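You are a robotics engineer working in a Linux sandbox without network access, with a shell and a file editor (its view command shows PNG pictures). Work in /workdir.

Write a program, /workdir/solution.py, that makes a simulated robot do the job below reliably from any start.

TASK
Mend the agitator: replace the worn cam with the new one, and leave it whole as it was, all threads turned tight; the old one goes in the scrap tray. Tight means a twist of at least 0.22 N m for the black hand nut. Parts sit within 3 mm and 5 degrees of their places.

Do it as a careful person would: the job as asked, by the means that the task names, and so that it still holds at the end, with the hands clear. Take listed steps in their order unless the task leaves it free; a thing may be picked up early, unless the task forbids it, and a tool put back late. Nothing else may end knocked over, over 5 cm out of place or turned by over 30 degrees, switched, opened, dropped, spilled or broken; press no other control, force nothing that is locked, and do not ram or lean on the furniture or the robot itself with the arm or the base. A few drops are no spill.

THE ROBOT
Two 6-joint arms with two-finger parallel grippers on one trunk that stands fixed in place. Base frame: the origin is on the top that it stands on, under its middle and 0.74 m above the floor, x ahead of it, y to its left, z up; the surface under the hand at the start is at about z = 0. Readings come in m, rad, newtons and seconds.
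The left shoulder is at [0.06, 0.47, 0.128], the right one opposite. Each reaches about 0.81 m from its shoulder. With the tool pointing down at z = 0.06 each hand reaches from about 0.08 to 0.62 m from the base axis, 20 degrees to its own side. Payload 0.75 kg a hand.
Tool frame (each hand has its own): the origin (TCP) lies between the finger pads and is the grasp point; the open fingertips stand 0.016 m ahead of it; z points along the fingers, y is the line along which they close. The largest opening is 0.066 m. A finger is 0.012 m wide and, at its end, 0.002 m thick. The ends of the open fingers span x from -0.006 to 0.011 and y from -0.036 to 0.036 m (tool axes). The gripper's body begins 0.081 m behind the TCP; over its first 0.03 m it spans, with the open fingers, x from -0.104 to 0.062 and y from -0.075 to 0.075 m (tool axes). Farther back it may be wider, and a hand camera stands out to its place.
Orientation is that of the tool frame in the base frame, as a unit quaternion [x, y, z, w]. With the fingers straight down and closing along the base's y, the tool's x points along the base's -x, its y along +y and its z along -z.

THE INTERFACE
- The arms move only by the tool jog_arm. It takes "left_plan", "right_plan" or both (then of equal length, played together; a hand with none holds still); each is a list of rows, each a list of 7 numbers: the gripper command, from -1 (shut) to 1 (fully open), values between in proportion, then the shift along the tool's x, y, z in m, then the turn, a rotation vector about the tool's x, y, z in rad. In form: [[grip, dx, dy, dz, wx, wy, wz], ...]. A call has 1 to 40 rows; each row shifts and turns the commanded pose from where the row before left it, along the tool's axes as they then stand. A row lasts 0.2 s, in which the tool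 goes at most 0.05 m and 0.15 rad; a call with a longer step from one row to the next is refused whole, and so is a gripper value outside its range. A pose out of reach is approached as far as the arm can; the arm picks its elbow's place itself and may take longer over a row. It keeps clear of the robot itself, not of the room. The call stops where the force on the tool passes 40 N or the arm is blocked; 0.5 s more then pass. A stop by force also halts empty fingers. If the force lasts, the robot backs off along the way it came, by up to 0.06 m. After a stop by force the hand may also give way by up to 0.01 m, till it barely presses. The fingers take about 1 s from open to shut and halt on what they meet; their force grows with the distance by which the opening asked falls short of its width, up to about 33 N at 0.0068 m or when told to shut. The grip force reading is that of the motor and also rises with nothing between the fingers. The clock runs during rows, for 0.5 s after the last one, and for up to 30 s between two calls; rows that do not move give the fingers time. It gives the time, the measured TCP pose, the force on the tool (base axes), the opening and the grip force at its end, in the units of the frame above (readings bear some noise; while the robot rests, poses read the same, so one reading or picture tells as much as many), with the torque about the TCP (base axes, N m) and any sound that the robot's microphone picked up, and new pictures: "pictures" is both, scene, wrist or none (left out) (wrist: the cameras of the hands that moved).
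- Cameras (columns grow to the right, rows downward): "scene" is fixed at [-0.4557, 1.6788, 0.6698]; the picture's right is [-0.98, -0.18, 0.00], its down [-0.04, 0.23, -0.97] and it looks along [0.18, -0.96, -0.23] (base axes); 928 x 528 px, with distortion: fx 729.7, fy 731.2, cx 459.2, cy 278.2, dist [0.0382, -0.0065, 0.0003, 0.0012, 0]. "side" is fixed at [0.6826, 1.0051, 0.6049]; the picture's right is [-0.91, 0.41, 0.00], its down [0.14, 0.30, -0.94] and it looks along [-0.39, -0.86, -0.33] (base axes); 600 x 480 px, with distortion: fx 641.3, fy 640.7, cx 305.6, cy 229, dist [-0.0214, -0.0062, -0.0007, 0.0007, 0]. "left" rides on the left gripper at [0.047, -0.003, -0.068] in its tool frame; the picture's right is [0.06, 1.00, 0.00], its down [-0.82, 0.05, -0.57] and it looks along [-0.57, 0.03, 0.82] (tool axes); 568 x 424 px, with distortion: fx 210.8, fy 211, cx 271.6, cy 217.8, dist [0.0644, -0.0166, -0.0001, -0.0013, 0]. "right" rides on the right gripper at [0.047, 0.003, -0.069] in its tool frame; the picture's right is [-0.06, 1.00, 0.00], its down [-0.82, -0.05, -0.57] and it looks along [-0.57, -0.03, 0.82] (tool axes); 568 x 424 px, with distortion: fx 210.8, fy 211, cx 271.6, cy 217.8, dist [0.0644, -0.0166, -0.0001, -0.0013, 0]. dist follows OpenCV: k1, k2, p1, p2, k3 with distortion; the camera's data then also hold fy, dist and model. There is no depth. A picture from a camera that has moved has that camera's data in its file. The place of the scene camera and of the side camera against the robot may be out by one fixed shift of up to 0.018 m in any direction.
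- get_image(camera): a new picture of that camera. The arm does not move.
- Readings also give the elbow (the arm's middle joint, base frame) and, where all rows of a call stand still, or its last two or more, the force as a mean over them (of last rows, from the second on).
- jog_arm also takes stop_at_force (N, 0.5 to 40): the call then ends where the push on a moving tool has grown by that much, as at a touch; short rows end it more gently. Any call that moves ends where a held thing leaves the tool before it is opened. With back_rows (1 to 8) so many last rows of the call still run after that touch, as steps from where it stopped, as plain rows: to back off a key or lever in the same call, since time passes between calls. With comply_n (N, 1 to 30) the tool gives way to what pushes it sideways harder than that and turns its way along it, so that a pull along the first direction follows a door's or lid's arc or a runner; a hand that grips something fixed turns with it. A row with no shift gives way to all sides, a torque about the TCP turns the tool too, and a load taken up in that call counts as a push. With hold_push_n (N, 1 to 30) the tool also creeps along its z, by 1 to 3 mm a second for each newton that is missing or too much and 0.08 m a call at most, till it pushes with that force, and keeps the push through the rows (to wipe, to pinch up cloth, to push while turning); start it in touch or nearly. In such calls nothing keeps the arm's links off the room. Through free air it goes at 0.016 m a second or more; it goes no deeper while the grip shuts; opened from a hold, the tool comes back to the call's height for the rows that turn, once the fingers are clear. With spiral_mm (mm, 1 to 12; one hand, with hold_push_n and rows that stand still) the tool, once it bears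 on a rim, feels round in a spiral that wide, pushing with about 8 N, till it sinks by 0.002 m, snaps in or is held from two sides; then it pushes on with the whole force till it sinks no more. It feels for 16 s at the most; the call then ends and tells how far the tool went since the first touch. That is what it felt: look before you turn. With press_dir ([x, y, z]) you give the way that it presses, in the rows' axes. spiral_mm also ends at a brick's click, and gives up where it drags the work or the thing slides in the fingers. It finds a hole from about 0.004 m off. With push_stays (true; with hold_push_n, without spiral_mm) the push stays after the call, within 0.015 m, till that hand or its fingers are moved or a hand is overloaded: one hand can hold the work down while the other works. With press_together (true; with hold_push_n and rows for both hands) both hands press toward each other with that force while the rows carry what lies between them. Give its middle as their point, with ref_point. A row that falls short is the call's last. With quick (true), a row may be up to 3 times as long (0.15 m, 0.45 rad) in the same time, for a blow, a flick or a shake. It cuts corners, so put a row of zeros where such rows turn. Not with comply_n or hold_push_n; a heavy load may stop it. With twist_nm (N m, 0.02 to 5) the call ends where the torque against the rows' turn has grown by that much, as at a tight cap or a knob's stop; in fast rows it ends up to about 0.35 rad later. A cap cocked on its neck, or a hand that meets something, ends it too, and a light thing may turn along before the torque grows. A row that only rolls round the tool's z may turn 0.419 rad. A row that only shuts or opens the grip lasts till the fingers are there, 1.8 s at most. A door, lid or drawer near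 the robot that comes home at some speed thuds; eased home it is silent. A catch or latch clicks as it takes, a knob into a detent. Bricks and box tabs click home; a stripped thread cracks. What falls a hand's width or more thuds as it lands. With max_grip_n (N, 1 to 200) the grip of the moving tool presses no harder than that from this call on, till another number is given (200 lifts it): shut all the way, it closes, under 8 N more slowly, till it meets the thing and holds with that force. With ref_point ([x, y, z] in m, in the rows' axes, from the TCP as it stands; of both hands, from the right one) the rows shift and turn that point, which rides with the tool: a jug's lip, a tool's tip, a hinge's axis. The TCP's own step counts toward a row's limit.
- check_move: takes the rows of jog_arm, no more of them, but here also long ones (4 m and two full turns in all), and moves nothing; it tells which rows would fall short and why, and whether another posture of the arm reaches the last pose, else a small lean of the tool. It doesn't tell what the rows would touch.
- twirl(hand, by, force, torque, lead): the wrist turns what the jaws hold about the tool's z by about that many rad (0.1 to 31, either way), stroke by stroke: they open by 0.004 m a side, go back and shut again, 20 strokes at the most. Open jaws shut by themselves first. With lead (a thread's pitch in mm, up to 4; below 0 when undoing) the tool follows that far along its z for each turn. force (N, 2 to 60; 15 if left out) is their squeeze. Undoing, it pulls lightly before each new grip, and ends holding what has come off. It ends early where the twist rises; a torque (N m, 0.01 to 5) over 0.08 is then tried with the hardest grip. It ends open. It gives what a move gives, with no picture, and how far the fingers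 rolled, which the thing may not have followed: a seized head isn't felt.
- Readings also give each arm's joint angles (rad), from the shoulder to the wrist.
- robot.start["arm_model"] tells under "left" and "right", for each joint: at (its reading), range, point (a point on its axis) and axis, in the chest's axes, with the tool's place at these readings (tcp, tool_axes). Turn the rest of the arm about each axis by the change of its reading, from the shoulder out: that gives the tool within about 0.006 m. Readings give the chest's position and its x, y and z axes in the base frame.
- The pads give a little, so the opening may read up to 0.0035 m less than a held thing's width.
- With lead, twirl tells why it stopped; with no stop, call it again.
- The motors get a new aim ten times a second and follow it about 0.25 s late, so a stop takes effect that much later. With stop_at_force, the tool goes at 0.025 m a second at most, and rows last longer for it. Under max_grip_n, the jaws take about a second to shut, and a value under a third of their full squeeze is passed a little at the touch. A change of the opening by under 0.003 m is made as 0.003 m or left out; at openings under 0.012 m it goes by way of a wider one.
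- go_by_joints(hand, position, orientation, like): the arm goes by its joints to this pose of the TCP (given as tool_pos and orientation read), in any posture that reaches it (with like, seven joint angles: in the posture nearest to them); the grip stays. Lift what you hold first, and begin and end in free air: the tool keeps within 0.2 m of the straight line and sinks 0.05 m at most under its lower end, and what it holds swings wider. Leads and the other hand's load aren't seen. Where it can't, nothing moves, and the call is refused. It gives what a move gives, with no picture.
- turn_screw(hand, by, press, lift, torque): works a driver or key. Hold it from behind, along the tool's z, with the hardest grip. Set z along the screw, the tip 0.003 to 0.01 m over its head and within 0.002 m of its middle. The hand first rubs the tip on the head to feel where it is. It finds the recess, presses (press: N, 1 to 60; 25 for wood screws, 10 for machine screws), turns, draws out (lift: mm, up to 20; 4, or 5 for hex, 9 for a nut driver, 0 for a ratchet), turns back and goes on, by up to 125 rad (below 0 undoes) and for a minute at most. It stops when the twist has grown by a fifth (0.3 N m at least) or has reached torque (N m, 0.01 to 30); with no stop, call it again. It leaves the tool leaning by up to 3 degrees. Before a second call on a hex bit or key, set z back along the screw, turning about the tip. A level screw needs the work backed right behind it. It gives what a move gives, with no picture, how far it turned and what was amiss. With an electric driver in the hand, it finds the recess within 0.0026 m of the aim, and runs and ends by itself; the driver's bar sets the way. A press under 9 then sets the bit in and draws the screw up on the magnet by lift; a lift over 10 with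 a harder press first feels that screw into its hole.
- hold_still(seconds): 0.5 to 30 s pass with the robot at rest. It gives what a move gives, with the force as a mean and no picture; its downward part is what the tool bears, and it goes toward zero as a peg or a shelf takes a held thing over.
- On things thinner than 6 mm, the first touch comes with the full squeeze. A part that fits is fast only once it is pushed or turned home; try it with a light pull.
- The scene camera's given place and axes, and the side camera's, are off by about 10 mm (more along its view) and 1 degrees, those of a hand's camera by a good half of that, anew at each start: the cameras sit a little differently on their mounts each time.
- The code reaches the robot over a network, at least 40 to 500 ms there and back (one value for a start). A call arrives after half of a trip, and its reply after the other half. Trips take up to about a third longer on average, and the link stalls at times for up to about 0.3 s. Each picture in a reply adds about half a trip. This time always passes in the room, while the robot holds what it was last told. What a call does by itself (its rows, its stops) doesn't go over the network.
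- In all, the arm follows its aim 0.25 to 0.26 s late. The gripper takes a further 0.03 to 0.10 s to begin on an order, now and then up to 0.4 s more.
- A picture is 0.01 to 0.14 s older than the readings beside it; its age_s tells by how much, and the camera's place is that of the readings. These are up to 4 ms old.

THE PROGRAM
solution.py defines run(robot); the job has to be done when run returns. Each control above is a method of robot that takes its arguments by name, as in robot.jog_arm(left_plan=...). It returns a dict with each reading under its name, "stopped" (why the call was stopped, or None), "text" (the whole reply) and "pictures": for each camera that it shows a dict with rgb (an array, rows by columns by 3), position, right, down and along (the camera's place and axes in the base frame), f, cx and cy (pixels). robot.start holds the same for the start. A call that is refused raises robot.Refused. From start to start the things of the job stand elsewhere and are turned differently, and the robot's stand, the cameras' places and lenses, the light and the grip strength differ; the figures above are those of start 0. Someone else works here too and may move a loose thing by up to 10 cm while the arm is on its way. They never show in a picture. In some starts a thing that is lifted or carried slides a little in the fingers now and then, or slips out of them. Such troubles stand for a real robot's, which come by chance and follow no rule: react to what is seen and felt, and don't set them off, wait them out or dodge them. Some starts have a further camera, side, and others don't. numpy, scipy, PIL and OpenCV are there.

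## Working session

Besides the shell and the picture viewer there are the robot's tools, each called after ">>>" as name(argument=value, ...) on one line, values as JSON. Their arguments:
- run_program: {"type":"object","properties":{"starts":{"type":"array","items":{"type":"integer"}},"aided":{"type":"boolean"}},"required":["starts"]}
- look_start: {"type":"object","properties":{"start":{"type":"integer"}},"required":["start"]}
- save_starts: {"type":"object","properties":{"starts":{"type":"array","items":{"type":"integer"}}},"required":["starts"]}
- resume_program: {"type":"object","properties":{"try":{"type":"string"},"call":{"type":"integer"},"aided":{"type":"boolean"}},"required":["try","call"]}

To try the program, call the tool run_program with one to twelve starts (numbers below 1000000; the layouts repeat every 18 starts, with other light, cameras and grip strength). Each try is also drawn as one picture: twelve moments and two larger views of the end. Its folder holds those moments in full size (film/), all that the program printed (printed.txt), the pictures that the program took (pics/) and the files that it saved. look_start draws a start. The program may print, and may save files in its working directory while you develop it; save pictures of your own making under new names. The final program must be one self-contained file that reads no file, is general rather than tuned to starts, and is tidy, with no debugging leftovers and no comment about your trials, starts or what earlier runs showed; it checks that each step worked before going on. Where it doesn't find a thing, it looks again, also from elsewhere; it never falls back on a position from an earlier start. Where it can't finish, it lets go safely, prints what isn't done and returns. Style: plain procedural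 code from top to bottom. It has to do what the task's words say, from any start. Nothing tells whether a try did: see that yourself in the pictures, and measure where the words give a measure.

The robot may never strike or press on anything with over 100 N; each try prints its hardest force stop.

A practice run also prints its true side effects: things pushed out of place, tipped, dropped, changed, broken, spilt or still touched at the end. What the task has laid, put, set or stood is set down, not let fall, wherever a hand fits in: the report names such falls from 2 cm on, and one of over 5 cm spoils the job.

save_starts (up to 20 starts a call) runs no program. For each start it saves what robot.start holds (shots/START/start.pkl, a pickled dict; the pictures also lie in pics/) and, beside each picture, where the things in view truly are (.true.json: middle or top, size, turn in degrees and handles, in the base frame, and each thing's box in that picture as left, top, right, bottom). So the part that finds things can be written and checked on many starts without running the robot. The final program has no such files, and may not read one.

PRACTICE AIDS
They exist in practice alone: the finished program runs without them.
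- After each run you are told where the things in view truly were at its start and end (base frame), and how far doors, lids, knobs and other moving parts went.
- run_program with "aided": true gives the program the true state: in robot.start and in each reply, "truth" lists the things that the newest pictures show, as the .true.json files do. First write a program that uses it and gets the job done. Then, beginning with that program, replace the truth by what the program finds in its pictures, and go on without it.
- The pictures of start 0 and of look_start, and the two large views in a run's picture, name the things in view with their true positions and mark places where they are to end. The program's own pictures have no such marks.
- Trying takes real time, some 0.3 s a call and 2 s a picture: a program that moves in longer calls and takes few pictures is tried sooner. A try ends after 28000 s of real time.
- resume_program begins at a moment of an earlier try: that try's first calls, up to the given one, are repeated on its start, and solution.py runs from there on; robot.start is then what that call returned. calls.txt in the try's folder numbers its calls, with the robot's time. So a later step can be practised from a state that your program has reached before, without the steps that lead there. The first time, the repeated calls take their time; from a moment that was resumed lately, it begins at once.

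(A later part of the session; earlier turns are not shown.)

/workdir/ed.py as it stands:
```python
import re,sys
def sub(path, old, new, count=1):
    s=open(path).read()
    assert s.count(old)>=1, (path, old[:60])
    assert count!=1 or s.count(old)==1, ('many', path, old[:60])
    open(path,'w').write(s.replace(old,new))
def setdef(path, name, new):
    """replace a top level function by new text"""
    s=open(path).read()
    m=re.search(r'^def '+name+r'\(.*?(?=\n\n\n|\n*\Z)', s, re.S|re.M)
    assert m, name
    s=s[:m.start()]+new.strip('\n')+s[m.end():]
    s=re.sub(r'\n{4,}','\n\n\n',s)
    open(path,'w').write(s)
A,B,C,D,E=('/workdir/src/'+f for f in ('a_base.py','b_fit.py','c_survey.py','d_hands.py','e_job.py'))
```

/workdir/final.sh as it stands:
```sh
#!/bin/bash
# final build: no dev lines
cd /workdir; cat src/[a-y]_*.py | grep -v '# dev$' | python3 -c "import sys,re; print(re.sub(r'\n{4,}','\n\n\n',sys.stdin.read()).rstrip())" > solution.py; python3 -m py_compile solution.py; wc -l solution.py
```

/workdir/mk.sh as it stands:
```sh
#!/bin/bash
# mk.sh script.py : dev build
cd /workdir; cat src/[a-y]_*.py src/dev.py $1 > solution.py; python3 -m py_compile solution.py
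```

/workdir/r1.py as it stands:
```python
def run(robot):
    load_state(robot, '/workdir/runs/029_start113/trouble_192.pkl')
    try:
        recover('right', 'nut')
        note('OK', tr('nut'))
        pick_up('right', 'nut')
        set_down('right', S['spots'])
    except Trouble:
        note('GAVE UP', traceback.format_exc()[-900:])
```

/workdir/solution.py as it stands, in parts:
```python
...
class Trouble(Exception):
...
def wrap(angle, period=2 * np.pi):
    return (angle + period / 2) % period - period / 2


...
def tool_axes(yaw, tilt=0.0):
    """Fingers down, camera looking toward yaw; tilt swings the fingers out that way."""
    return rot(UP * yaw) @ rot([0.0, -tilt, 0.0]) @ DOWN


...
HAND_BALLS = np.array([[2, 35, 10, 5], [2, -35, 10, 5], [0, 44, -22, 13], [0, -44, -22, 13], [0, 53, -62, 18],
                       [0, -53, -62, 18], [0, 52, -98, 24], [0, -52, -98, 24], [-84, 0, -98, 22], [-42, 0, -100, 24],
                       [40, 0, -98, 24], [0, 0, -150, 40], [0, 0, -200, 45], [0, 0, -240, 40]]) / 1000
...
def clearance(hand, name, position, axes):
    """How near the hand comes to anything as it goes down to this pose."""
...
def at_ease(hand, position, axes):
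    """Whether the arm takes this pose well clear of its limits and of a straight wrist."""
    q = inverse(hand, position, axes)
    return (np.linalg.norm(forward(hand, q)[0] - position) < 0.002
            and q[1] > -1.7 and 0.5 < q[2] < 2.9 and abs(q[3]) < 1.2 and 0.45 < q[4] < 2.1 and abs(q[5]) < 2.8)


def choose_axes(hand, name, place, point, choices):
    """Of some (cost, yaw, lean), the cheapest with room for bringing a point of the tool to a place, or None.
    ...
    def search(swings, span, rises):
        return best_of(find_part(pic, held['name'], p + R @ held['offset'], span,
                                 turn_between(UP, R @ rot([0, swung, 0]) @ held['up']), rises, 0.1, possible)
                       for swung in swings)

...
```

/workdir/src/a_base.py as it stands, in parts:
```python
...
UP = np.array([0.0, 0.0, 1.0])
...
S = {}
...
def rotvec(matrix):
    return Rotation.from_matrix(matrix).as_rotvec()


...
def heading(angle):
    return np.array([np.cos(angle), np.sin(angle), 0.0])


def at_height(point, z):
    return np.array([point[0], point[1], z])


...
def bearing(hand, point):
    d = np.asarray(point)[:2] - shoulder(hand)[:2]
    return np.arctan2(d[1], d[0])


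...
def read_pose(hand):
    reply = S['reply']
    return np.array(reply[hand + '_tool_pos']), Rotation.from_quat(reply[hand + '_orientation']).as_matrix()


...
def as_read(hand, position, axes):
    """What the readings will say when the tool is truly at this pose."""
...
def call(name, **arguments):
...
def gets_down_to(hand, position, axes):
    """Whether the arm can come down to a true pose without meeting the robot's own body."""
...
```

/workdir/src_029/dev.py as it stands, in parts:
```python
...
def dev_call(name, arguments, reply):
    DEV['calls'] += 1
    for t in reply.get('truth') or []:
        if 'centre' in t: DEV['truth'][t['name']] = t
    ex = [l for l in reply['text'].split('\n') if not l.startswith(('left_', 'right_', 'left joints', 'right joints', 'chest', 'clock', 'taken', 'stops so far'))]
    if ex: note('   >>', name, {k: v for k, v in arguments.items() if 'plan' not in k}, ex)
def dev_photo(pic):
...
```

```bash
cd /workdir && cut -c1-260 runs/031_start113/dbg.txt | tail -42
```

```text
[194 294s]      creep 242.2 [-1.2  -0.21] lag 2.5 [  9.31 -42.58] Fz -3.700
[195 295s]      creep 247.5 [-0.4  -0.15] lag 0.0 [  9.16 -42.53] Fz -2.900
[203 308s] see nut (array([  72.05, -338.67,   12.53]), array([-0.01, -0.01,  1.  ]), np.float64(0.81), 96, array([76.48, 77.56, 76.63], dtype=float32)) nut:[73, -338, 11] y144 t0
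[205 310s] see nut (array([  71.99, -338.24,   12.32]), array([-0.  , -0.01,  1.  ]), np.float64(0.76), 92, array([73.31, 74.35, 73.34], dtype=float32)) nut:[73, -338, 11] y144 t0
[207 312s] spots [[ 145. -272.    0.]
 [ -20. -263.    0.]]
[208 312s]    >> check_move {} ['every row is in reach']
[208 312s] take fallen [ 0. -0.] (np.float64(0.0), (np.float64(-0.001311820851166249), np.float64(-0.013699104005706321), np.float64(0.9999053023539255)))
[210 317s]      settle [-1.09 -2.11 -1.93] [-0.39 -0.01  0.02]
[211 319s]      settle [0.02 0.91 0.37] [-0.12 -0.1   0.6 ]
[212 319s] see nut (array([  73.2 , -338.15,   10.08]), array([-0.01,  0.  ,  1.  ]), np.float64(0.68), 82, array([58.44, 59.34, 58.8 ], dtype=float32)) nut:[73, -338, 11] y144 t0
[213 320s]      creep 60.3 [-0.22  0.26] lag 0.0 [-0.13  0.1 ] Fz 0.900
[214 321s]      creep 54.1 [0.58 0.46] lag 0.0 [-0.13  0.08] Fz 2.200
[215 322s]      creep 46.5 [0.01 0.81] lag 0.0 [-0.14  0.06] Fz 1.400
[216 324s]      creep 40.4 [-0.84  0.69] lag 0.0 [-0.22 -0.04] Fz 1.900
[217 324s]    >> jog_arm {} ["right hand out of reach, approached as far as the arm can: row 1 (row 1: the arm would meet the robot's body; short by 0.007 m and 0.0 rad)"]
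[217 324s]      creep 39.9 [-0.2   0.94] lag 6.5 [-0.22 -0.04] Fz 1.500
[217 324s] GAVE UP Traceback (most recent call last):
  File "solution.py", line 1915, in run
    recover('right', 'nut')
    ~~~~~~~^^^^^^^^^^^^^^^^
  File "solution.py", line 1790, in recover
    stand_up(hand, name)
    ~~~~~~~~^^^^^^^^^^^^
  File "solution.py", line 1540, in stand_up
    take_fallen(hand, name, fit, tops)
    ~~~~~~~~~~~^^^^^^^^^^^^^^^^^^^^^^^
  File "solution.py", line 1518, in take_fallen
    reach_down(hand, upright(at_height(place, 0.0)), max(place[2], 0.018))
    ~~~~~~~~~~^^^^^^^^^^^^^^^^^^^^^^^^^^^^^^^^^^^^^^^^^^^^^^^^^^^^^^^^^^^^
  File "solution.py", line 1312, in reach_down
    raise Trouble('the fingers met something on their way down')
<run_path>.Trouble: the fingers met something on their way down
```

```bash
cd /workdir && cat > /tmp/e3.py <<'EOF'
exec(open('/workdir/ed.py').read())
setdef(A,'gets_down_to','''def gets_down_to(hand, position, axes):
    """Whether the arm can come down to a true pose, with some room to spare, without meeting its own foot."""
    spare = 0.008 * (UP + heading(bearing(hand, position)))
    (p0, R0), (p, R) = read_pose(hand), as_read(hand, position - spare, axes)
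    above = at_height(p, max(p0[2], p[2] + 0.05))
    rows = [np.r_[(above - p0) @ R0, rotvec(R0.T @ R)], np.r_[(p - above) @ R, 0, 0, 0]]
    plan = [[S['grip'][hand], *row.tolist()] for row in rows]
    return 'fall short' not in call('check_move', **{hand + '_plan': plan})['text']
''')
EOF
python3 /tmp/e3.py; ./mk.sh r1.py
```

```text
(no output)
```

>>> resume_program(try="029_start113", call=192, aided=true)

```text
start 113: the program ran to its end; ended at 393 s after 91 calls; force stops 0; side effects: none; picture: runs/032_start113/film.png
truly, at the start (base frame, m): agitator base middle [0.18, -0.115, 0.096], turned -80.0 degrees; agitator auger middle [0.18, -0.115, 0.09], turned -80.0 degrees; new cam middle [0.245, 0.235, 0.016], turned -90.0 degrees; thrust ring middle [0.18, -0.115, 0.153], turned -80.0 degrees; black hand nut middle [0.18, -0.115, 0.169], turned -80.0 degrees; blue softener cap middle [0.18, -0.115, 0.201], turned -80.0 degrees; worn cam middle [0.18, -0.115, 0.136], turned -80.0 degrees; scrap tray top [0.263, -0.328, 0.005], turned -93.0 degrees; scrap tray middle [0.263, -0.328, 0.015], turned -93.0 degrees; spares tray middle [0.265, 0.19, 0.007], turned -90.0 degrees
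truly, at the end (base frame, m): agitator base middle [0.181, -0.113, 0.096], turned -80.0 degrees; agitator auger middle [0.181, -0.113, 0.09], turned -78.0 degrees; new cam middle [0.245, 0.235, 0.016], turned -90.0 degrees; thrust ring middle [0.181, -0.113, 0.153], turned -78.0 degrees; black hand nut middle [-0.025, -0.258, 0.011], turned 178.0 degrees; blue softener cap middle [0.047, -0.204, 0.02], turned -57.0 degrees; worn cam middle [0.181, -0.113, 0.136], turned -79.0 degrees; scrap tray top [0.263, -0.328, 0.005], turned -93.0 degrees; scrap tray middle [0.263, -0.328, 0.015], turned -93.0 degrees; spares tray middle [0.265, 0.19, 0.007], turned -90.0 degrees
```

```bash
cd /workdir && cut -c1-230 runs/032_start113/dbg.txt | grep -v "fall short" | tail -42; grep -c "fall short" runs/032_start113/dbg.txt
```

```text
[232 326s] see nut (array([  73.21, -338.34,   11.32]), array([ 0.  , -0.01,  1.  ]), np.float64(0.67), 78, array([65.39, 66.46, 66.04], dtype=float32)) nut:[73, -338, 11] y144 t0
[233 328s]      creep 61.4 [-0.35 -0.72] lag 0.0 [9.95 0.1 ] Fz 1.900
[234 329s]      creep 53.5 [-0.09  0.96] lag 0.0 [9.93 0.05] Fz 2.100
[235 330s]      creep 46.7 [0.24 1.32] lag 0.0 [ 9.84 -0.04] Fz 2.400
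[236 331s]      creep 39.3 [0.22 1.1 ] lag 0.0 [ 9.83 -0.06] Fz 2.500
[237 332s]      creep 31.9 [-0.12  0.17] lag 0.0 [10.24  0.13] Fz 1.900
[238 333s]      creep 25.5 [0.68 0.35] lag 0.0 [10.24  0.27] Fz 1.900
[239 334s]      creep 19.9 [0.45 0.15] lag 0.0 [10.08  0.26] Fz 2.800
[240 335s]      creep 17.2 [-0.09  0.36] lag 0.0 [10.15  0.17] Fz 1.700
[241 336s] shut right [  73.05 -337.09   26.23] z [ -1.29 -10.41] yaw 84.556 F [-0.5, 2.9, 0.4] Tz -0.010 w 32.200 33.600 nut:[73, -338, 11] y144 t0 | base:[180, -118, 96] y-80 t0
[243 339s]    >> check_move {} ['every row is in reach']
[243 339s] leave nut [  0.   -11.32] [-0.01  0.    1.  ]
[246 345s]    >> jog_arm {'stop_at_force': 4} ["stopped in row 5 (right hand): the force on the tool changed by as much as was asked; the commanded pose now lies on the row's line, as far along as the tool got"]
[246 345s] set down 10.915
[247 347s]    >> jog_arm {'stop_at_force': 4} ["stopped in row 3 (right hand): the force on the tool changed by as much as was asked; the commanded pose now lies on the row's line, as far along as the tool got"]
[247 347s] set down 9.307
[248 348s]    >> jog_arm {'stop_at_force': 4} ["stopped in row 3 (right hand): the force on the tool changed by as much as was asked; the commanded pose now lies on the row's line, as far along as the tool got"]
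[248 348s] set down 5.290
[254 355s] see nut (array([ 145.09, -269.84,   12.14]), array([-0.01, -0.01,  1.  ]), np.float64(0.82), 101, array([74.34, 75.24, 74.42], dtype=float32)) nut:[147, -271, 11] y128 t0
[256 358s] see nut (array([ 145.6 , -269.09,    8.85]), array([0., 0., 1.]), np.float64(0.93), 115, array([58.37, 59.16, 58.  ], dtype=float32)) nut:[147, -271, 11] y128 t0
[257 358s]    >> check_move {} ['every row is in reach']
[257 358s] recovered ['worn cam', 'ring'] nut:[147, -271, 11] y128 t0 | base:[181, -113, 96] y-80 t0
[258 361s] OK nut:[147, -271, 11] y128 t0
[260 362s] see nut (array([ 145.07, -270.01,   12.06]), array([-0.  , -0.01,  1.  ]), np.float64(0.77), 95, array([68.58, 69.17, 68.32], dtype=float32)) nut:[147, -271, 11] y128 t0
[262 364s] see nut (array([ 145.9 , -269.29,    8.7 ]), array([0., 0., 1.]), np.float64(0.92), 115, array([59.37, 59.89, 58.94], dtype=float32)) nut:[147, -271, 11] y128 t0
[263 364s]    >> check_move {} ['every row is in reach']
[264 367s]      settle [ 0.94 -0.53 -1.71] [-0.41  0.17 -0.42]
[265 369s]      settle [ 1.34 -1.14  0.09] [ 0.08  0.07 -0.25]
[266 371s]      settle [ 0.29 -0.49  0.58] [ 0.05 -0.34  0.  ]
[267 371s] see nut (array([ 146.14, -270.62,   11.32]), array([-0.01, -0.01,  1.  ]), np.float64(0.73), 88, array([59.12, 59.57, 58.08], dtype=float32)) nut:[147, -271, 11] y128 t0
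[268 373s]      creep 49.3 [-1.12  1.57] lag 0.0 [ 0.42 -0.28] Fz 1.700
[269 374s]      creep 42.7 [0.72 1.09] lag 0.0 [ 0.44 -0.14] Fz 2.600
[270 375s]      creep 36.1 [0.44 0.45] lag 0.0 [0.3  0.03] Fz 1.900
[271 376s]      creep 28.6 [0.46 0.33] lag 0.0 [0.33 0.17] Fz 1.900
[272 377s]      creep 20.8 [-0.64  0.42] lag 0.0 [0.23 0.08] Fz 2.600
[273 378s]      creep 17.1 [ 0.32 -0.07] lag 0.0 [0.12 0.41] Fz 1.600
[274 379s] shut right [ 145.86 -270.6    27.16] z [-0.71 -0.12] yaw 66.669 F [0.1, 1.4, 6.0] Tz -0.030 w 32.200 33.200 nut:[146, -271, 11] y129 t0 | base:[181, -113, 96] y-80 t0
[276 381s] held nut [-1.01 -0.2  26.64] [0.86 0.85] 0.719 87 [40.21 40.4  39.75]
[277 381s]    >> check_move {} ['every row is in reach']
[277 381s] leave nut [ 0.   -0.86] [-0.01 -0.01  1.  ]
[280 388s]    >> jog_arm {'stop_at_force': 4} ["stopped in row 8 (right hand): the force on the tool changed by as much as was asked; the commanded pose now lies on the row's line, as far along as the tool got"]
[280 388s] set down -2.473
19
```

```bash
cd /workdir && cat > /tmp/e4.py <<'EOF'
exec(open('/workdir/ed.py').read())
setdef(D,'choose_axes','''def choose_axes(hand, name, place, point, choices):
    """Of some (cost, yaw, lean), the cheapest with room for bringing a point of the tool to a place, or None.

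    Little room costs extra, and so does reaching out behind both the place and the agitator, where the leaflet leans back.
    """
    rated, limit = [], max(place[0] + 0.04, S['stack'][hand]['position'][0] + 0.12)
    for cost, yaw, lean in choices:
        axes = tool_axes(yaw, lean)
        x, _, z = (place + (HAND_BALLS[:, :3] - point) @ axes.T).T
        behind = np.max(x + HAND_BALLS[:, 3] - limit - 0.65 * z, initial=0.0)
        room = min(clearance(hand, name, place - axes @ point, axes), 0.015)
        if room > 0.002:
            rated.append((cost + 20 * behind - 6 * room + 0.05 * abs(wrap(yaw - bearing(hand, place))), axes))
    for _, axes in sorted(rated, key=lambda choice: choice[0]):
        if at_ease(hand, place - axes @ point, axes) and gets_down_to(hand, place - axes @ point, axes):
            return axes
    return None
''')
EOF
python3 /tmp/e4.py; sed -i "s/    if ex: note('   >>'/    if ex and ex != ['every row is in reach']: note('   >>'/" src/dev.py; ./mk.sh none.py; grep -n "truth" solution.py | head
```

```text
1866:DEV = dict(calls=0, pics=0, truth={}, on=True)
1873:    for t in reply.get('truth') or []:
1874:        if 'centre' in t: DEV['truth'][t['name']] = t
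1880:    d['S'] = {k: v for k, v in S.items() if k not in ('robot', 'reply')}; d['truth'] = dict(DEV['truth'])
1893:        t = DEV['truth'].get(NAMES[n])
```

>>> run_program(starts=[200,201,202,203,204,205,206,207,208,209,210,211])

```text
start 200: the program ran to its end; ended at 825 s after 646 calls; force stops 0; side effects: none; picture: runs/033_start200/film.png
truly, at the start (base frame, m): agitator base middle [0.228, -0.017, 0.096], turned -127.0 degrees; agitator auger middle [0.228, -0.017, 0.09], turned -127.0 degrees; new cam middle [0.295, 0.285, 0.016], turned -90.0 degrees; thrust ring middle [0.228, -0.017, 0.153], turned -127.0 degrees; black hand nut middle [0.228, -0.017, 0.169], turned -127.0 degrees; blue softener cap middle [0.228, -0.017, 0.201], turned -127.0 degrees; worn cam middle [0.228, -0.017, 0.136], turned -127.0 degrees; scrap tray top [0.307, -0.251, 0.005], turned -83.0 degrees; scrap tray middle [0.307, -0.251, 0.015], turned -83.0 degrees; spares tray middle [0.315, 0.24, 0.007], turned -90.0 degrees; agitator leaflet middle [0.528, -0.023, 0.133], turned -93.0 degrees
truly, at the end (base frame, m): agitator base middle [0.233, -0.026, 0.096], turned -128.0 degrees; agitator auger middle [0.234, -0.026, 0.09], turned -129.0 degrees; new cam middle [0.233, -0.026, 0.136], turned -128.0 degrees; thrust ring middle [0.234, -0.026, 0.153], turned -145.0 degrees; black hand nut middle [0.233, -0.026, 0.169], turned -173.0 degrees; blue softener cap middle [0.233, -0.026, 0.201], turned -128.0 degrees; worn cam middle [0.307, -0.252, 0.016], turned -155.0 degrees; scrap tray top [0.307, -0.251, 0.005], turned -83.0 degrees; scrap tray middle [0.307, -0.251, 0.015], turned -83.0 degrees; spares tray middle [0.315, 0.24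, 0.007], turned -90.0 degrees
The agitator is mended, and the worn cam lies in the scrap tray.

start 201: the program ran to its end; ended at 845 s after 666 calls; force stops 0; side effects: none; picture: runs/033_start201/film.png
truly, at the start (base frame, m): agitator base middle [0.257, -0.001, 0.096], turned -78.0 degrees; agitator auger middle [0.257, -0.001, 0.09], turned -78.0 degrees; new cam middle [0.295, 0.285, 0.016], turned -90.0 degrees; thrust ring middle [0.257, -0.001, 0.153], turned -78.0 degrees; black hand nut middle [0.257, -0.001, 0.169], turned -78.0 degrees; blue softener cap middle [0.257, -0.001, 0.201], turned -78.0 degrees; worn cam middle [0.257, -0.001, 0.136], turned -78.0 degrees; scrap tray top [0.311, -0.236, 0.005], turned -82.0 degrees; scrap tray middle [0.311, -0.236, 0.015], turned -82.0 degrees; spares tray middle [0.315, 0.24, 0.007], turned -90.0 degrees; agitator leaflet middle [0.543, -0.047, 0.133], turned -91.0 degrees
truly, at the end (base frame, m): agitator base middle [0.261, -0.011, 0.096], turned -77.0 degrees; agitator auger middle [0.262, -0.012, 0.09], turned -75.0 degrees; new cam middle [0.261, -0.011, 0.136], turned -79.0 degrees; thrust ring middle [0.261, -0.011, 0.153], turned -75.0 degrees; black hand nut middle [0.261, -0.011, 0.169], turned -105.0 degrees; blue softener cap middle [0.261, -0.011, 0.201], turned -78.0 degrees; worn cam middle [0.313, -0.238, 0.016], turned -101.0 degrees; scrap tray top [0.311, -0.236, 0.005], turned -82.0 degrees; scrap tray middle [0.311, -0.236, 0.015], turned -82.0 degrees; spares tray middle [0.315, 0.24, 0.007], turned -90.0 degrees
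The agitator is mended, and the worn cam lies in the scrap tray.

start 202: the program ran to its end; ended at 847 s after 665 calls; force stops 0; side effects: none; picture: runs/033_start202/film.png
truly, at the start (base frame, m): agitator base middle [0.185, -0.09, 0.096], turned -91.0 degrees; agitator auger middle [0.185, -0.09, 0.09], turned -91.0 degrees; new cam middle [0.245, 0.235, 0.016], turned -90.0 degrees; thrust ring middle [0.185, -0.09, 0.153], turned -91.0 degrees; black hand nut middle [0.185, -0.09, 0.169], turned -91.0 degrees; blue softener cap middle [0.185, -0.09, 0.201], turned -91.0 degrees; worn cam middle [0.185, -0.09, 0.136], turned -91.0 degrees; scrap tray top [0.243, -0.326, 0.005], turned -91.0 degrees; scrap tray middle [0.243, -0.326, 0.015], turned -91.0 degrees; agitator leaflet middle [0.477, -0.068, 0.133], turned -87.0 degrees; spares tray middle [0.265, 0.19, 0.007], turned -90.0 degrees
truly, at the end (base frame, m): agitator base middle [0.189, -0.102, 0.096], turned -89.0 degrees; agitator auger middle [0.189, -0.103, 0.09], turned -87.0 degrees; new cam middle [0.189, -0.103, 0.136], turned -93.0 degrees; thrust ring middle [0.189, -0.102, 0.153], turned -95.0 degrees; black hand nut middle [0.189, -0.102, 0.169], turned -134.0 degrees; blue softener cap middle [0.189, -0.102, 0.201], turned -87.0 degrees; worn cam middle [0.242, -0.324, 0.016], turned -124.0 degrees; scrap tray top [0.243, -0.326, 0.005], turned -91.0 degrees; scrap tray middle [0.243, -0.326, 0.015], turned -91.0 degrees; spares tray middle [0.265, 0.19, 0.007], turned -90.0 degrees; agitator leaflet middle [0.477, -0.068, 0.133], turned -87.0 degrees
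The agitator is mended, and the worn cam lies in the scrap tray.

start 203: the program ran to its end; ended at 822 s after 607 calls; force stops 0; side effects: none; picture: runs/033_start203/film.png
truly, at the start (base frame, m): agitator base middle [0.18, -0.115, 0.096], turned -80.0 degrees; agitator auger middle [0.18, -0.115, 0.09], turned -80.0 degrees; new cam middle [0.245, 0.235, 0.016], turned -90.0 degrees; thrust ring middle [0.18, -0.115, 0.153], turned -80.0 degrees; black hand nut middle [0.18, -0.115, 0.169], turned -80.0 degrees; blue softener cap middle [0.18, -0.115, 0.201], turned -80.0 degrees; worn cam middle [0.18, -0.115, 0.136], turned -80.0 degrees; scrap tray top [0.263, -0.328, 0.005], turned -93.0 degrees; scrap tray middle [0.263, -0.328, 0.015], turned -93.0 degrees; agitator leaflet middle [0.479, -0.036, 0.133], turned -95.0 degrees; spares tray middle [0.265, 0.19, 0.007], turned -90.0 degrees
truly, at the end (base frame, m): agitator base middle [0.183, -0.119, 0.096], turned -80.0 degrees; agitator auger middle [0.183, -0.12, 0.09], turned -82.0 degrees; new cam middle [0.183, -0.12, 0.136], turned -171.0 degrees; thrust ring middle [0.183, -0.119, 0.153], turned -75.0 degrees; black hand nut middle [0.183, -0.119, 0.169], turned -134.0 degrees; blue softener cap middle [0.183, -0.119, 0.201], turned -76.0 degrees; worn cam middle [0.261, -0.329, 0.016], turned -114.0 degrees; scrap tray top [0.263, -0.328, 0.005], turned -93.0 degrees; scrap tray middle [0.263, -0.328, 0.015], turned -93.0 degrees; spares tray middle [0.265, 0.19, 0.007], turned -90.0 degrees
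The agitator is mended, and the worn cam lies in the scrap tray.

start 204: the program ran to its end; ended at 925 s after 572 calls; force stops 0; side effects: none; picture: runs/033_start204/film.png
truly, at the start (base frame, m): agitator base middle [0.252, 0.007, 0.096], turned -109.0 degrees; agitator auger middle [0.252, 0.007, 0.09], turned -109.0 degrees; new cam middle [0.245, 0.285, 0.016], turned -90.0 degrees; thrust ring middle [0.252, 0.007, 0.153], turned -109.0 degrees; black hand nut middle [0.252, 0.007, 0.169], turned -109.0 degrees; blue softener cap middle [0.252, 0.007, 0.201], turned -109.0 degrees; worn cam middle [0.252, 0.007, 0.136], turned -109.0 degrees; scrap tray top [0.241, -0.277, 0.005], turned -75.0 degrees; agitator leaflet middle [0.494, -0.036, 0.133], turned -90.0 degrees; spares tray middle [0.265, 0.24, 0.007], turned -90.0 degrees; scrap tray middle [0.241, -0.277, 0.015], turned -75.0 degrees
truly, at the end (base frame, m): agitator base middle [0.247, -0.001, 0.096], turned -108.0 degrees; agitator auger middle [0.247, -0.001, 0.09], turned -104.0 degrees; new cam middle [0.247, -0.001, 0.136], turned -107.0 degrees; thrust ring middle [0.247, -0.002, 0.153], turned -107.0 degrees; black hand nut middle [0.247, -0.001, 0.169], turned -150.0 degrees; blue softener cap middle [0.247, -0.001, 0.201], turned -108.0 degrees; worn cam middle [0.24, -0.278, 0.016], turned -123.0 degrees; scrap tray top [0.241, -0.277, 0.005], turned -75.0 degrees; scrap tray middle [0.241, -0.277, 0.015], turned -75.0 degrees; spares tray middle [0.265, 0.24, 0.007], turned -90.0 degrees
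The agitator is mended, and the worn cam lies in the scrap tray.

start 205: the program ran to its end; ended at 811 s after 582 calls; force stops 0; side effects: none; picture: runs/033_start205/film.png
truly, at the start (base frame, m): agitator base middle [0.173, 0.008, 0.096], turned -80.0 degrees; agitator auger middle [0.173, 0.008, 0.09], turned -80.0 degrees; new cam middle [0.195, 0.285, 0.016], turned -90.0 degrees; thrust ring middle [0.173, 0.008, 0.153], turned -80.0 degrees; black hand nut middle [0.173, 0.008, 0.169], turned -80.0 degrees; blue softener cap middle [0.173, 0.008, 0.201], turned -80.0 degrees; worn cam middle [0.173, 0.008, 0.136], turned -80.0 degrees; scrap tray top [0.199, -0.243, 0.005], turned -108.0 degrees; agitator leaflet middle [0.439, -0.041, 0.133], turned -88.0 degrees; scrap tray middle [0.199, -0.243, 0.015], turned -108.0 degrees; spares tray middle [0.215, 0.24, 0.007], turned -90.0 degrees
truly, at the end (base frame, m): agitator base middle [0.175, 0.016, 0.096], turned -79.0 degrees; agitator auger middle [0.176, 0.016, 0.09], turned -78.0 degrees; new cam middle [0.175, 0.016, 0.136], turned -170.0 degrees; thrust ring middle [0.175, 0.015, 0.153], turned -76.0 degrees; black hand nut middle [0.175, 0.016, 0.169], turned -129.0 degrees; blue softener cap middle [0.175, 0.016, 0.201], turned -78.0 degrees; worn cam middle [0.198, -0.244, 0.016], turned -92.0 degrees; scrap tray top [0.199, -0.243, 0.005], turned -108.0 degrees; scrap tray middle [0.199, -0.243, 0.015], turned -108.0 degrees; spares tray middle [0.215, 0.24, 0.007], turned -90.0 degrees; agitator leaflet middle [0.439, -0.041, 0.133], turned -88.0 degrees
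The agitator is mended, and the worn cam lies in the scrap tray.

start 206: the program ran to its end; ended at 753 s after 589 calls; force stops 0; side effects: none; picture: runs/033_start206/film.png
truly, at the start (base frame, m): agitator base middle [0.196, -0.047, 0.096], turned -101.0 degrees; agitator auger middle [0.196, -0.047, 0.09], turned -101.0 degrees; new cam middle [0.245, 0.235, 0.016], turned -90.0 degrees; thrust ring middle [0.196, -0.047, 0.153], turned -101.0 degrees; black hand nut middle [0.196, -0.047, 0.169], turned -101.0 degrees; blue softener cap middle [0.196, -0.047, 0.201], turned -101.0 degrees; worn cam middle [0.196, -0.047, 0.136], turned -101.0 degrees; scrap tray top [0.26, -0.335, 0.005], turned -83.0 degrees; scrap tray middle [0.26, -0.335, 0.015], turned -83.0 degrees; spares tray middle [0.265, 0.19, 0.007], turned -90.0 degrees; agitator leaflet middle [0.489, -0.09, 0.133], turned -92.0 degrees
truly, at the end (base frame, m): agitator base middle [0.195, -0.056, 0.096], turned -102.0 degrees; agitator auger middle [0.195, -0.056, 0.09], turned -102.0 degrees; new cam middle [0.195, -0.056, 0.136], turned -102.0 degrees; thrust ring middle [0.195, -0.055, 0.153], turned -105.0 degrees; black hand nut middle [0.195, -0.056, 0.169], turned -121.0 degrees; blue softener cap middle [0.195, -0.056, 0.201], turned -105.0 degrees; worn cam middle [0.261, -0.334, 0.016], turned -133.0 degrees; scrap tray top [0.26, -0.335, 0.005], turned -83.0 degrees; scrap tray middle [0.26, -0.335, 0.015], turned -83.0 degrees; spares tray middle [0.265, 0.19, 0.007], turned -90.0 degrees; agitator leaflet middle [0.489, -0.09, 0.133], turned -92.0 degrees
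The agitator is mended, and the worn cam lies in the scrap tray.

start 207: the program ran to its end; ended at 741 s after 566 calls; force stops 0; side effects: none; picture: runs/033_start207/film.png
truly, at the start (base frame, m): agitator base middle [0.2, -0.002, 0.096], turned -108.0 degrees; agitator auger middle [0.2, -0.002, 0.09], turned -108.0 degrees; new cam middle [0.295, 0.285, 0.016], turned -90.0 degrees; thrust ring middle [0.2, -0.002, 0.153], turned -108.0 degrees; black hand nut middle [0.2, -0.002, 0.169], turned -108.0 degrees; blue softener cap middle [0.2, -0.002, 0.201], turned -108.0 degrees; worn cam middle [0.2, -0.002, 0.136], turned -108.0 degrees; scrap tray top [0.278, -0.26, 0.005], turned -75.0 degrees; spares tray middle [0.315, 0.24, 0.007], turned -90.0 degrees; scrap tray middle [0.278, -0.26, 0.015], turned -75.0 degrees; agitator leaflet middle [0.537, -0.052, 0.133], turned -88.0 degrees
truly, at the end (base frame, m): agitator base middle [0.203, -0.009, 0.096], turned -107.0 degrees; agitator auger middle [0.204, -0.009, 0.09], turned -104.0 degrees; new cam middle [0.204, -0.009, 0.136], turned -105.0 degrees; thrust ring middle [0.203, -0.01, 0.153], turned -108.0 degrees; black hand nut middle [0.203, -0.009, 0.169], turned -136.0 degrees; blue softener cap middle [0.203, -0.009, 0.201], turned -108.0 degrees; worn cam middle [0.278, -0.256, 0.016], turned -136.0 degrees; scrap tray top [0.278, -0.26, 0.005], turned -75.0 degrees; scrap tray middle [0.278, -0.26, 0.015], turned -75.0 degrees; spares tray middle [0.315, 0.24, 0.007], turned -90.0 degrees
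The agitator is mended, and the worn cam lies in the scrap tray.

start 208: the program ran to its end; ended at 712 s after 574 calls; force stops 0; side effects: none; picture: runs/033_start208/film.png
truly, at the start (base frame, m): agitator base middle [0.182, -0.044, 0.096], turned -118.0 degrees; agitator auger middle [0.182, -0.044, 0.09], turned -118.0 degrees; new cam middle [0.295, 0.285, 0.016], turned -90.0 degrees; thrust ring middle [0.182, -0.044, 0.153], turned -118.0 degrees; black hand nut middle [0.182, -0.044, 0.169], turned -118.0 degrees; blue softener cap middle [0.182, -0.044, 0.201], turned -118.0 degrees; worn cam middle [0.182, -0.044, 0.136], turned -118.0 degrees; scrap tray top [0.307, -0.264, 0.005], turned -102.0 degrees; scrap tray middle [0.307, -0.264, 0.015], turned -102.0 degrees; agitator leaflet middle [0.54, -0.032, 0.133], turned -89.0 degrees; spares tray middle [0.315, 0.24, 0.007], turned -90.0 degrees
truly, at the end (base frame, m): agitator base middle [0.191, -0.049, 0.096], turned -119.0 degrees; agitator auger middle [0.192, -0.048, 0.09], turned -119.0 degrees; new cam middle [0.191, -0.049, 0.136], turned -121.0 degrees; thrust ring middle [0.191, -0.049, 0.153], turned -87.0 degrees; black hand nut middle [0.191, -0.049, 0.169], turned -170.0 degrees; blue softener cap middle [0.191, -0.049, 0.201], turned -118.0 degrees; worn cam middle [0.311, -0.267, 0.016], turned -153.0 degrees; scrap tray top [0.307, -0.264, 0.005], turned -102.0 degrees; scrap tray middle [0.307, -0.264, 0.015], turned -102.0 degrees; spares tray middle [0.315, 0.24, 0.007], turned -90.0 degrees
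The agitator is mended, and the worn cam lies in the scrap tray.

start 209: the program ran to its end; ended at 935 s after 598 calls; force stops 0; side effects: none; picture: runs/033_start209/film.png
truly, at the start (base frame, m): agitator base middle [0.204, -0.049, 0.096], turned -84.0 degrees; agitator auger middle [0.204, -0.049, 0.09], turned -84.0 degrees; new cam middle [0.195, 0.285, 0.016], turned -90.0 degrees; thrust ring middle [0.204, -0.049, 0.153], turned -84.0 degrees; black hand nut middle [0.204, -0.049, 0.169], turned -84.0 degrees; blue softener cap middle [0.204, -0.049, 0.201], turned -84.0 degrees; worn cam middle [0.204, -0.049, 0.136], turned -84.0 degrees; scrap tray top [0.215, -0.27, 0.005], turned -76.0 degrees; agitator leaflet middle [0.415, -0.05, 0.133], turned -90.0 degrees; scrap tray middle [0.215, -0.27, 0.015], turned -76.0 degrees; spares tray middle [0.215, 0.24, 0.007], turned -90.0 degrees
truly, at the end (base frame, m): agitator base middle [0.206, -0.059, 0.096], turned -83.0 degrees; agitator auger middle [0.206, -0.059, 0.09], turned -83.0 degrees; new cam middle [0.207, -0.059, 0.136], turned -82.0 degrees; thrust ring middle [0.206, -0.059, 0.153], turned -111.0 degrees; black hand nut middle [0.206, -0.059, 0.169], turned -137.0 degrees; blue softener cap middle [0.206, -0.059, 0.201], turned -82.0 degrees; worn cam middle [0.215, -0.268, 0.016], turned -101.0 degrees; scrap tray top [0.215, -0.27, 0.005], turned -76.0 degrees; scrap tray middle [0.215, -0.27, 0.015], turned -76.0 degrees; spares tray middle [0.215, 0.24, 0.007], turned -90.0 degrees; agitator leaflet middle [0.415, -0.05, 0.133], turned -90.0 degrees
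The agitator is mended, and the worn cam lies in the scrap tray.

start 210: the program ran to its end; ended at 994 s after 587 calls; force stops 0; side effects: none; picture: runs/033_start210/film.png
truly, at the start (base frame, m): agitator base middle [0.189, -0.028, 0.096], turned -109.0 degrees; agitator auger middle [0.189, -0.028, 0.09], turned -109.0 degrees; new cam middle [0.195, 0.285, 0.016], turned -90.0 degrees; thrust ring middle [0.189, -0.028, 0.153], turned -109.0 degrees; black hand nut middle [0.189, -0.028, 0.169], turned -109.0 degrees; blue softener cap middle [0.189, -0.028, 0.201], turned -109.0 degrees; worn cam middle [0.189, -0.028, 0.136], turned -109.0 degrees; scrap tray top [0.204, -0.257, 0.005], turned -109.0 degrees; agitator leaflet middle [0.421, -0.015, 0.133], turned -92.0 degrees; scrap tray middle [0.204, -0.257, 0.015], turned -109.0 degrees; spares tray middle [0.215, 0.24, 0.007], turned -90.0 degrees
truly, at the end (base frame, m): agitator base middle [0.191, -0.036, 0.096], turned -107.0 degrees; agitator auger middle [0.191, -0.037, 0.09], turned -104.0 degrees; new cam middle [0.192, -0.036, 0.136], turned -103.0 degrees; thrust ring middle [0.191, -0.036, 0.153], turned -107.0 degrees; black hand nut middle [0.191, -0.036, 0.169], turned -169.0 degrees; blue softener cap middle [0.191, -0.036, 0.201], turned -107.0 degrees; worn cam middle [0.206, -0.257, 0.016], turned -113.0 degrees; scrap tray top [0.204, -0.257, 0.005], turned -109.0 degrees; scrap tray middle [0.204, -0.257, 0.015], turned -109.0 degrees; spares tray middle [0.215, 0.24, 0.007], turned -90.0 degrees; agitator leaflet middle [0.421, -0.015, 0.133], turned -92.0 degrees
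The agitator is mended, and the worn cam lies in the scrap tray.

start 211: the program ran to its end; ended at 802 s after 575 calls; force stops 0; side effects: none; picture: runs/033_start211/film.png
truly, at the start (base frame, m): agitator base middle [0.26, 0.025, 0.096], turned -89.0 degrees; agitator auger middle [0.26, 0.025, 0.09], turned -89.0 degrees; new cam middle [0.245, 0.335, 0.016], turned -90.0 degrees; thrust ring middle [0.26, 0.025, 0.153], turned -89.0 degrees; black hand nut middle [0.26, 0.025, 0.169], turned -89.0 degrees; blue softener cap middle [0.26, 0.025, 0.201], turned -89.0 degrees; worn cam middle [0.26, 0.025, 0.136], turned -89.0 degrees; scrap tray top [0.245, -0.17, 0.005], turned -110.0 degrees; scrap tray middle [0.245, -0.17, 0.015], turned -110.0 degrees; spares tray middle [0.265, 0.29, 0.007], turned -90.0 degrees; agitator leaflet middle [0.485, 0.007, 0.133], turned -88.0 degrees
truly, at the end (base frame, m): agitator base middle [0.265, 0.039, 0.096], turned -86.0 degrees; agitator auger middle [0.265, 0.039, 0.09], turned -84.0 degrees; new cam middle [0.265, 0.039, 0.136], turned -86.0 degrees; thrust ring middle [0.265, 0.039, 0.153], turned -69.0 degrees; black hand nut middle [0.265, 0.039, 0.169], turned -126.0 degrees; blue softener cap middle [0.265, 0.039, 0.201], turned -92.0 degrees; worn cam middle [0.239, -0.179, 0.016], turned -97.0 degrees; scrap tray top [0.245, -0.17, 0.005], turned -110.0 degrees; spares tray middle [0.265, 0.29, 0.007], turned -90.0 degrees; scrap tray middle [0.245, -0.17, 0.015], turned -110.0 degrees
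The agitator is mended, and the worn cam lies in the scrap tray.
```

```bash
cd /workdir; cp -r src src_033; grep -E "TROUBLE|WARNING|recovered|GAVE|fall short|out of reach|thud|crack" runs/033_start*/dbg.txt | cut -c1-230; for s in runs/033_start*; do echo $s $(grep tighten $s/dbg.txt | tail -1) $(grep -c "stroke" $s/dbg.txt) $(grep -E "^\[.*\] align" $s/dbg.txt | awk '{print $4}' | tr '\n' ' '); done; ls runs/033_start200 | grep -v "^p[0-9]"; cat runs/033_start200/printed.txt
```

```text
runs/033_start202/dbg.txt:[563 721s] TROUBLE mount right cap the cap slipped out of the fingers
runs/033_start202/dbg.txt:[593 753s] recovered ['new cam', 'ring', 'nut'] 
runs/033_start205/dbg.txt:[570 788s]    >> jog_arm {} ["left hand out of reach, approached as far as the arm can: row 1 (row 1: the arm can't take that pose from this posture; short by 0.0 m and 0.052 rad)"]
runs/033_start209/dbg.txt:[585 911s]    >> jog_arm {} ["right hand out of reach, approached as far as the arm can: row 1 (row 1: the arm can't take that pose from this posture; short by 0.0 m and 0.052 rad)"]
runs/033_start200 [577 741s] tighten 0.386 0.538 7 -8.000 3.000 3.000 0.000 1.000
runs/033_start201 [599 763s] tighten 0.483 0.551 7 39.000 2.500 1.500 -25.500 2.500 2.500
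runs/033_start202 [532 688s] tighten 0.494 0.511 7 37.000 1.500 -1.500
runs/033_start203 [533 727s] tighten 0.475 0.478 7 -41.000 0.500 0.500
runs/033_start204 [503 818s] tighten 0.770 0.599 7 12.500 1.500 -0.500
runs/033_start205 [514 720s] tighten 0.960 0.582 7 -41.500 1.000 0.000
runs/033_start206 [518 668s] tighten 0.834 0.542 7 25.000 0.500 -1.000
runs/033_start207 [496 660s] tighten 0.471 0.583 7 16.000 1.500 0.000
runs/033_start208 [507 637s] tighten 0.463 0.511 7 7.000 2.000 1.000
runs/033_start209 [533 836s] tighten 0.529 0.581 7 43.000 0.500 1.500
runs/033_start210 [517 881s] tighten 1.082 0.633 7 17.000 -0.500 -3.500
runs/033_start211 [508 719s] tighten 0.440 0.496 7 23.500 2.000 1.000
calls.txt
dbg.txt
film
film.png
pics
printed.txt
solution.py
state_139.pkl
state_177.pkl
state_227.pkl
state_24.pkl
state_295.pkl
state_425.pkl
state_480.pkl
state_586.pkl
state_639.pkl
state_68.pkl
The agitator is mended, and the worn cam lies in the scrap tray.
```

View /workdir/runs/033_start211/film.png

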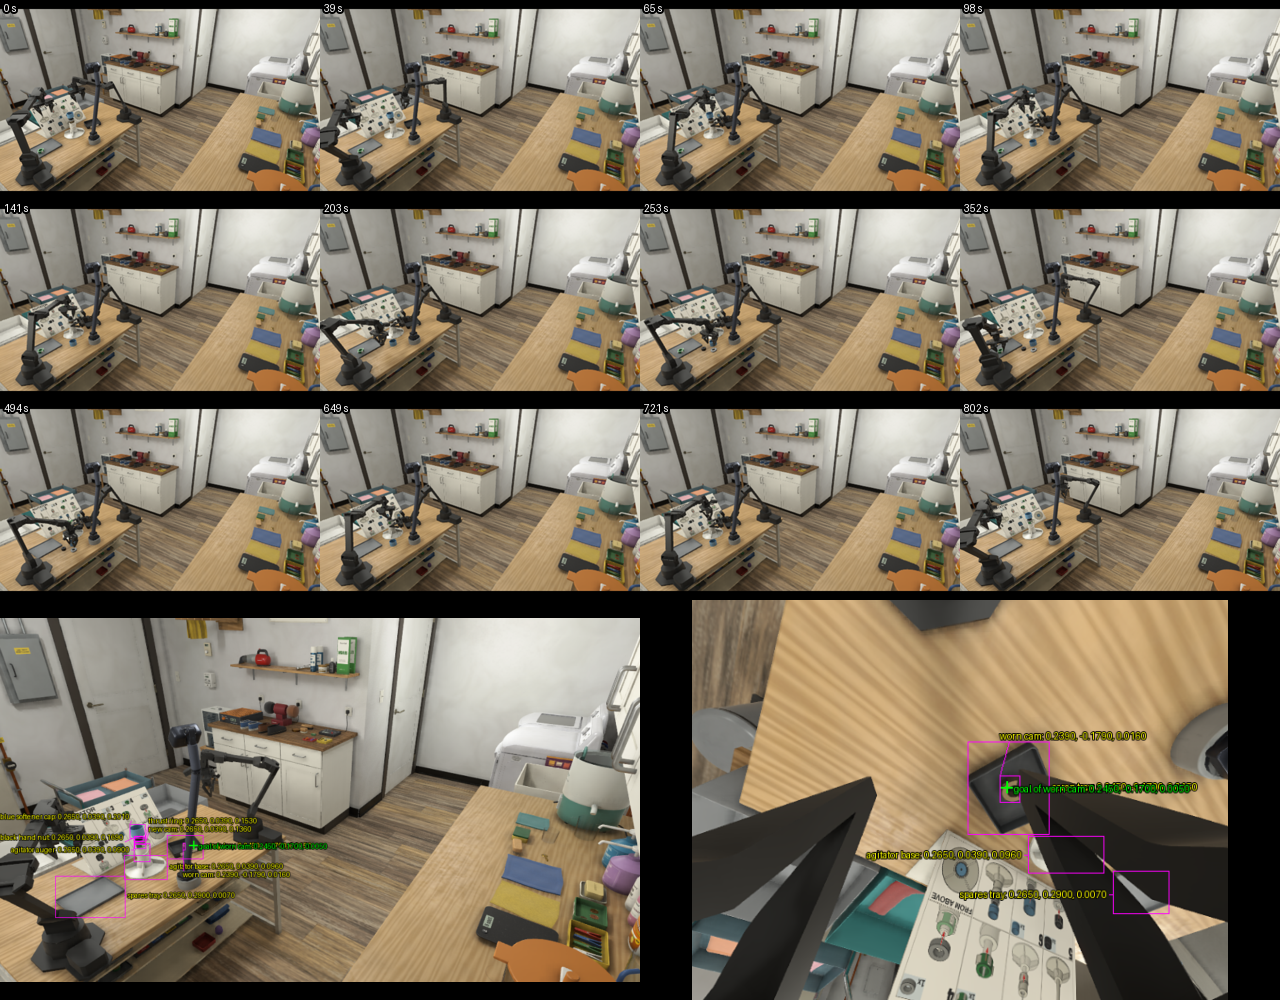

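```bash
cd /workdir && ./final.sh && cat > lint.py <<'EOF'
import ast,re,builtins,collections
s=open('solution.py').read(); t=ast.parse(s)
loads=collections.Counter(n.id for n in ast.walk(t) if isinstance(n,ast.Name) and isinstance(n.ctx,ast.Load))
top=set()
for n in t.body:
    if isinstance(n,(ast.FunctionDef,ast.ClassDef)): top.add(n.name)
    elif isinstance(n,ast.Assign): top|={x.id for x in ast.walk(n.targets[0]) if isinstance(x,ast.Name)}
    elif isinstance(n,(ast.Import,ast.ImportFrom)): top|={a.asname or a.name for a in n.names}
print('unused top:',[n for n in top if not loads[n]])
for f in t.body:
    if isinstance(f,ast.FunctionDef):
        st={n.id for n in ast.walk(f) if isinstance(n,ast.Name) and not isinstance(n.ctx,ast.Load)}|{a.arg for a in ast.walk(f) if isinstance(a,ast.arg)}|{g.name for g in ast.walk(f) if isinstance(g,(ast.FunctionDef,ast.ExceptHandler)) and g is not f and g.name}
        ld={n.id for n in ast.walk(f) if isinstance(n,ast.Name) and isinstance(n.ctx,ast.Load)}
        u=st-ld-{'_'}; und=ld-st-top-set(dir(builtins)); sh=st&top
        if u or und or sh: print(f.name,'unused',u or '', 'UNDEFINED' if und else '',und or '','shadows' if sh else '',sh or '')
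        if f.end_lineno-f.lineno>32: print('  long',f.name,f.end_lineno-f.lineno)
print('long lines',[(i+1,len(l)) for i,l in enumerate(s.split('\n')) if len(l)>120])
print([l for l in s.split('\n') if re.search(r'dev_|note\(|traceback|pickle|open\(|truth',l)])
print([l for l in s.split('\n') if '#' in l])
EOF
python3 lint.py
```

```text
1822 solution.py
unused top: ['run']
forward unused    shadows {'shift'}
arm_error unused    shadows {'twist', 'along'}
pose unused    shadows {'shift'}
as_read unused    shadows {'shift'}
settle unused    shadows {'twist', 'attempt'}
aim_picture unused    shadows {'shift'}
in_tool_axes unused    shadows {'mount'}
finger_edge unused    shadows {'along'}
finger_outline unused    shadows {'along'}
go_to_rest unused {'R'}    
set_up unused {'name'}    
inspect unused {'name'}    
attempt unused {'trouble'}    
long lines [(743, 122), (827, 121), (1032, 128), (1182, 123), (1321, 122), (1354, 121), (1408, 121), (1711, 126), (1736, 127)]
[]
["# Three straight edges of a finger's outline, as pairs of points in tool axes, for a shut hand.", '# Round things as (radius, foot, top, bore), at their heights in the whole agitator.', '# A dog of the new cam: how far it reaches out, by the angle from its middle.', '# ---------------------------------------------------------------- small geometry', '# ---------------------------------------------------------------- the arms', '# ---------------------------------------------------------------- the hand cameras', '# ---------------------------------------------------------------- fitting round things to a picture', '# ---------------------------------------------------------------- looking round', '# ---------------------------------------------------------------- careful moves along an axis', '# ----------------------------------------------------------------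 room for the hand', '# The open hand and the wrist as balls: x, y, z in tool axes, and radius. The fingertips come first.', '# ---------------------------------------------------------------- taking and leaving parts', '# ---------------------------------------------------------------- parts that have fallen', '# ---------------------------------------------------------------- the nut and the cap', '# ---------------------------------------------------------------- the helping hand', '# ---------------------------------------------------------------- the job']
```

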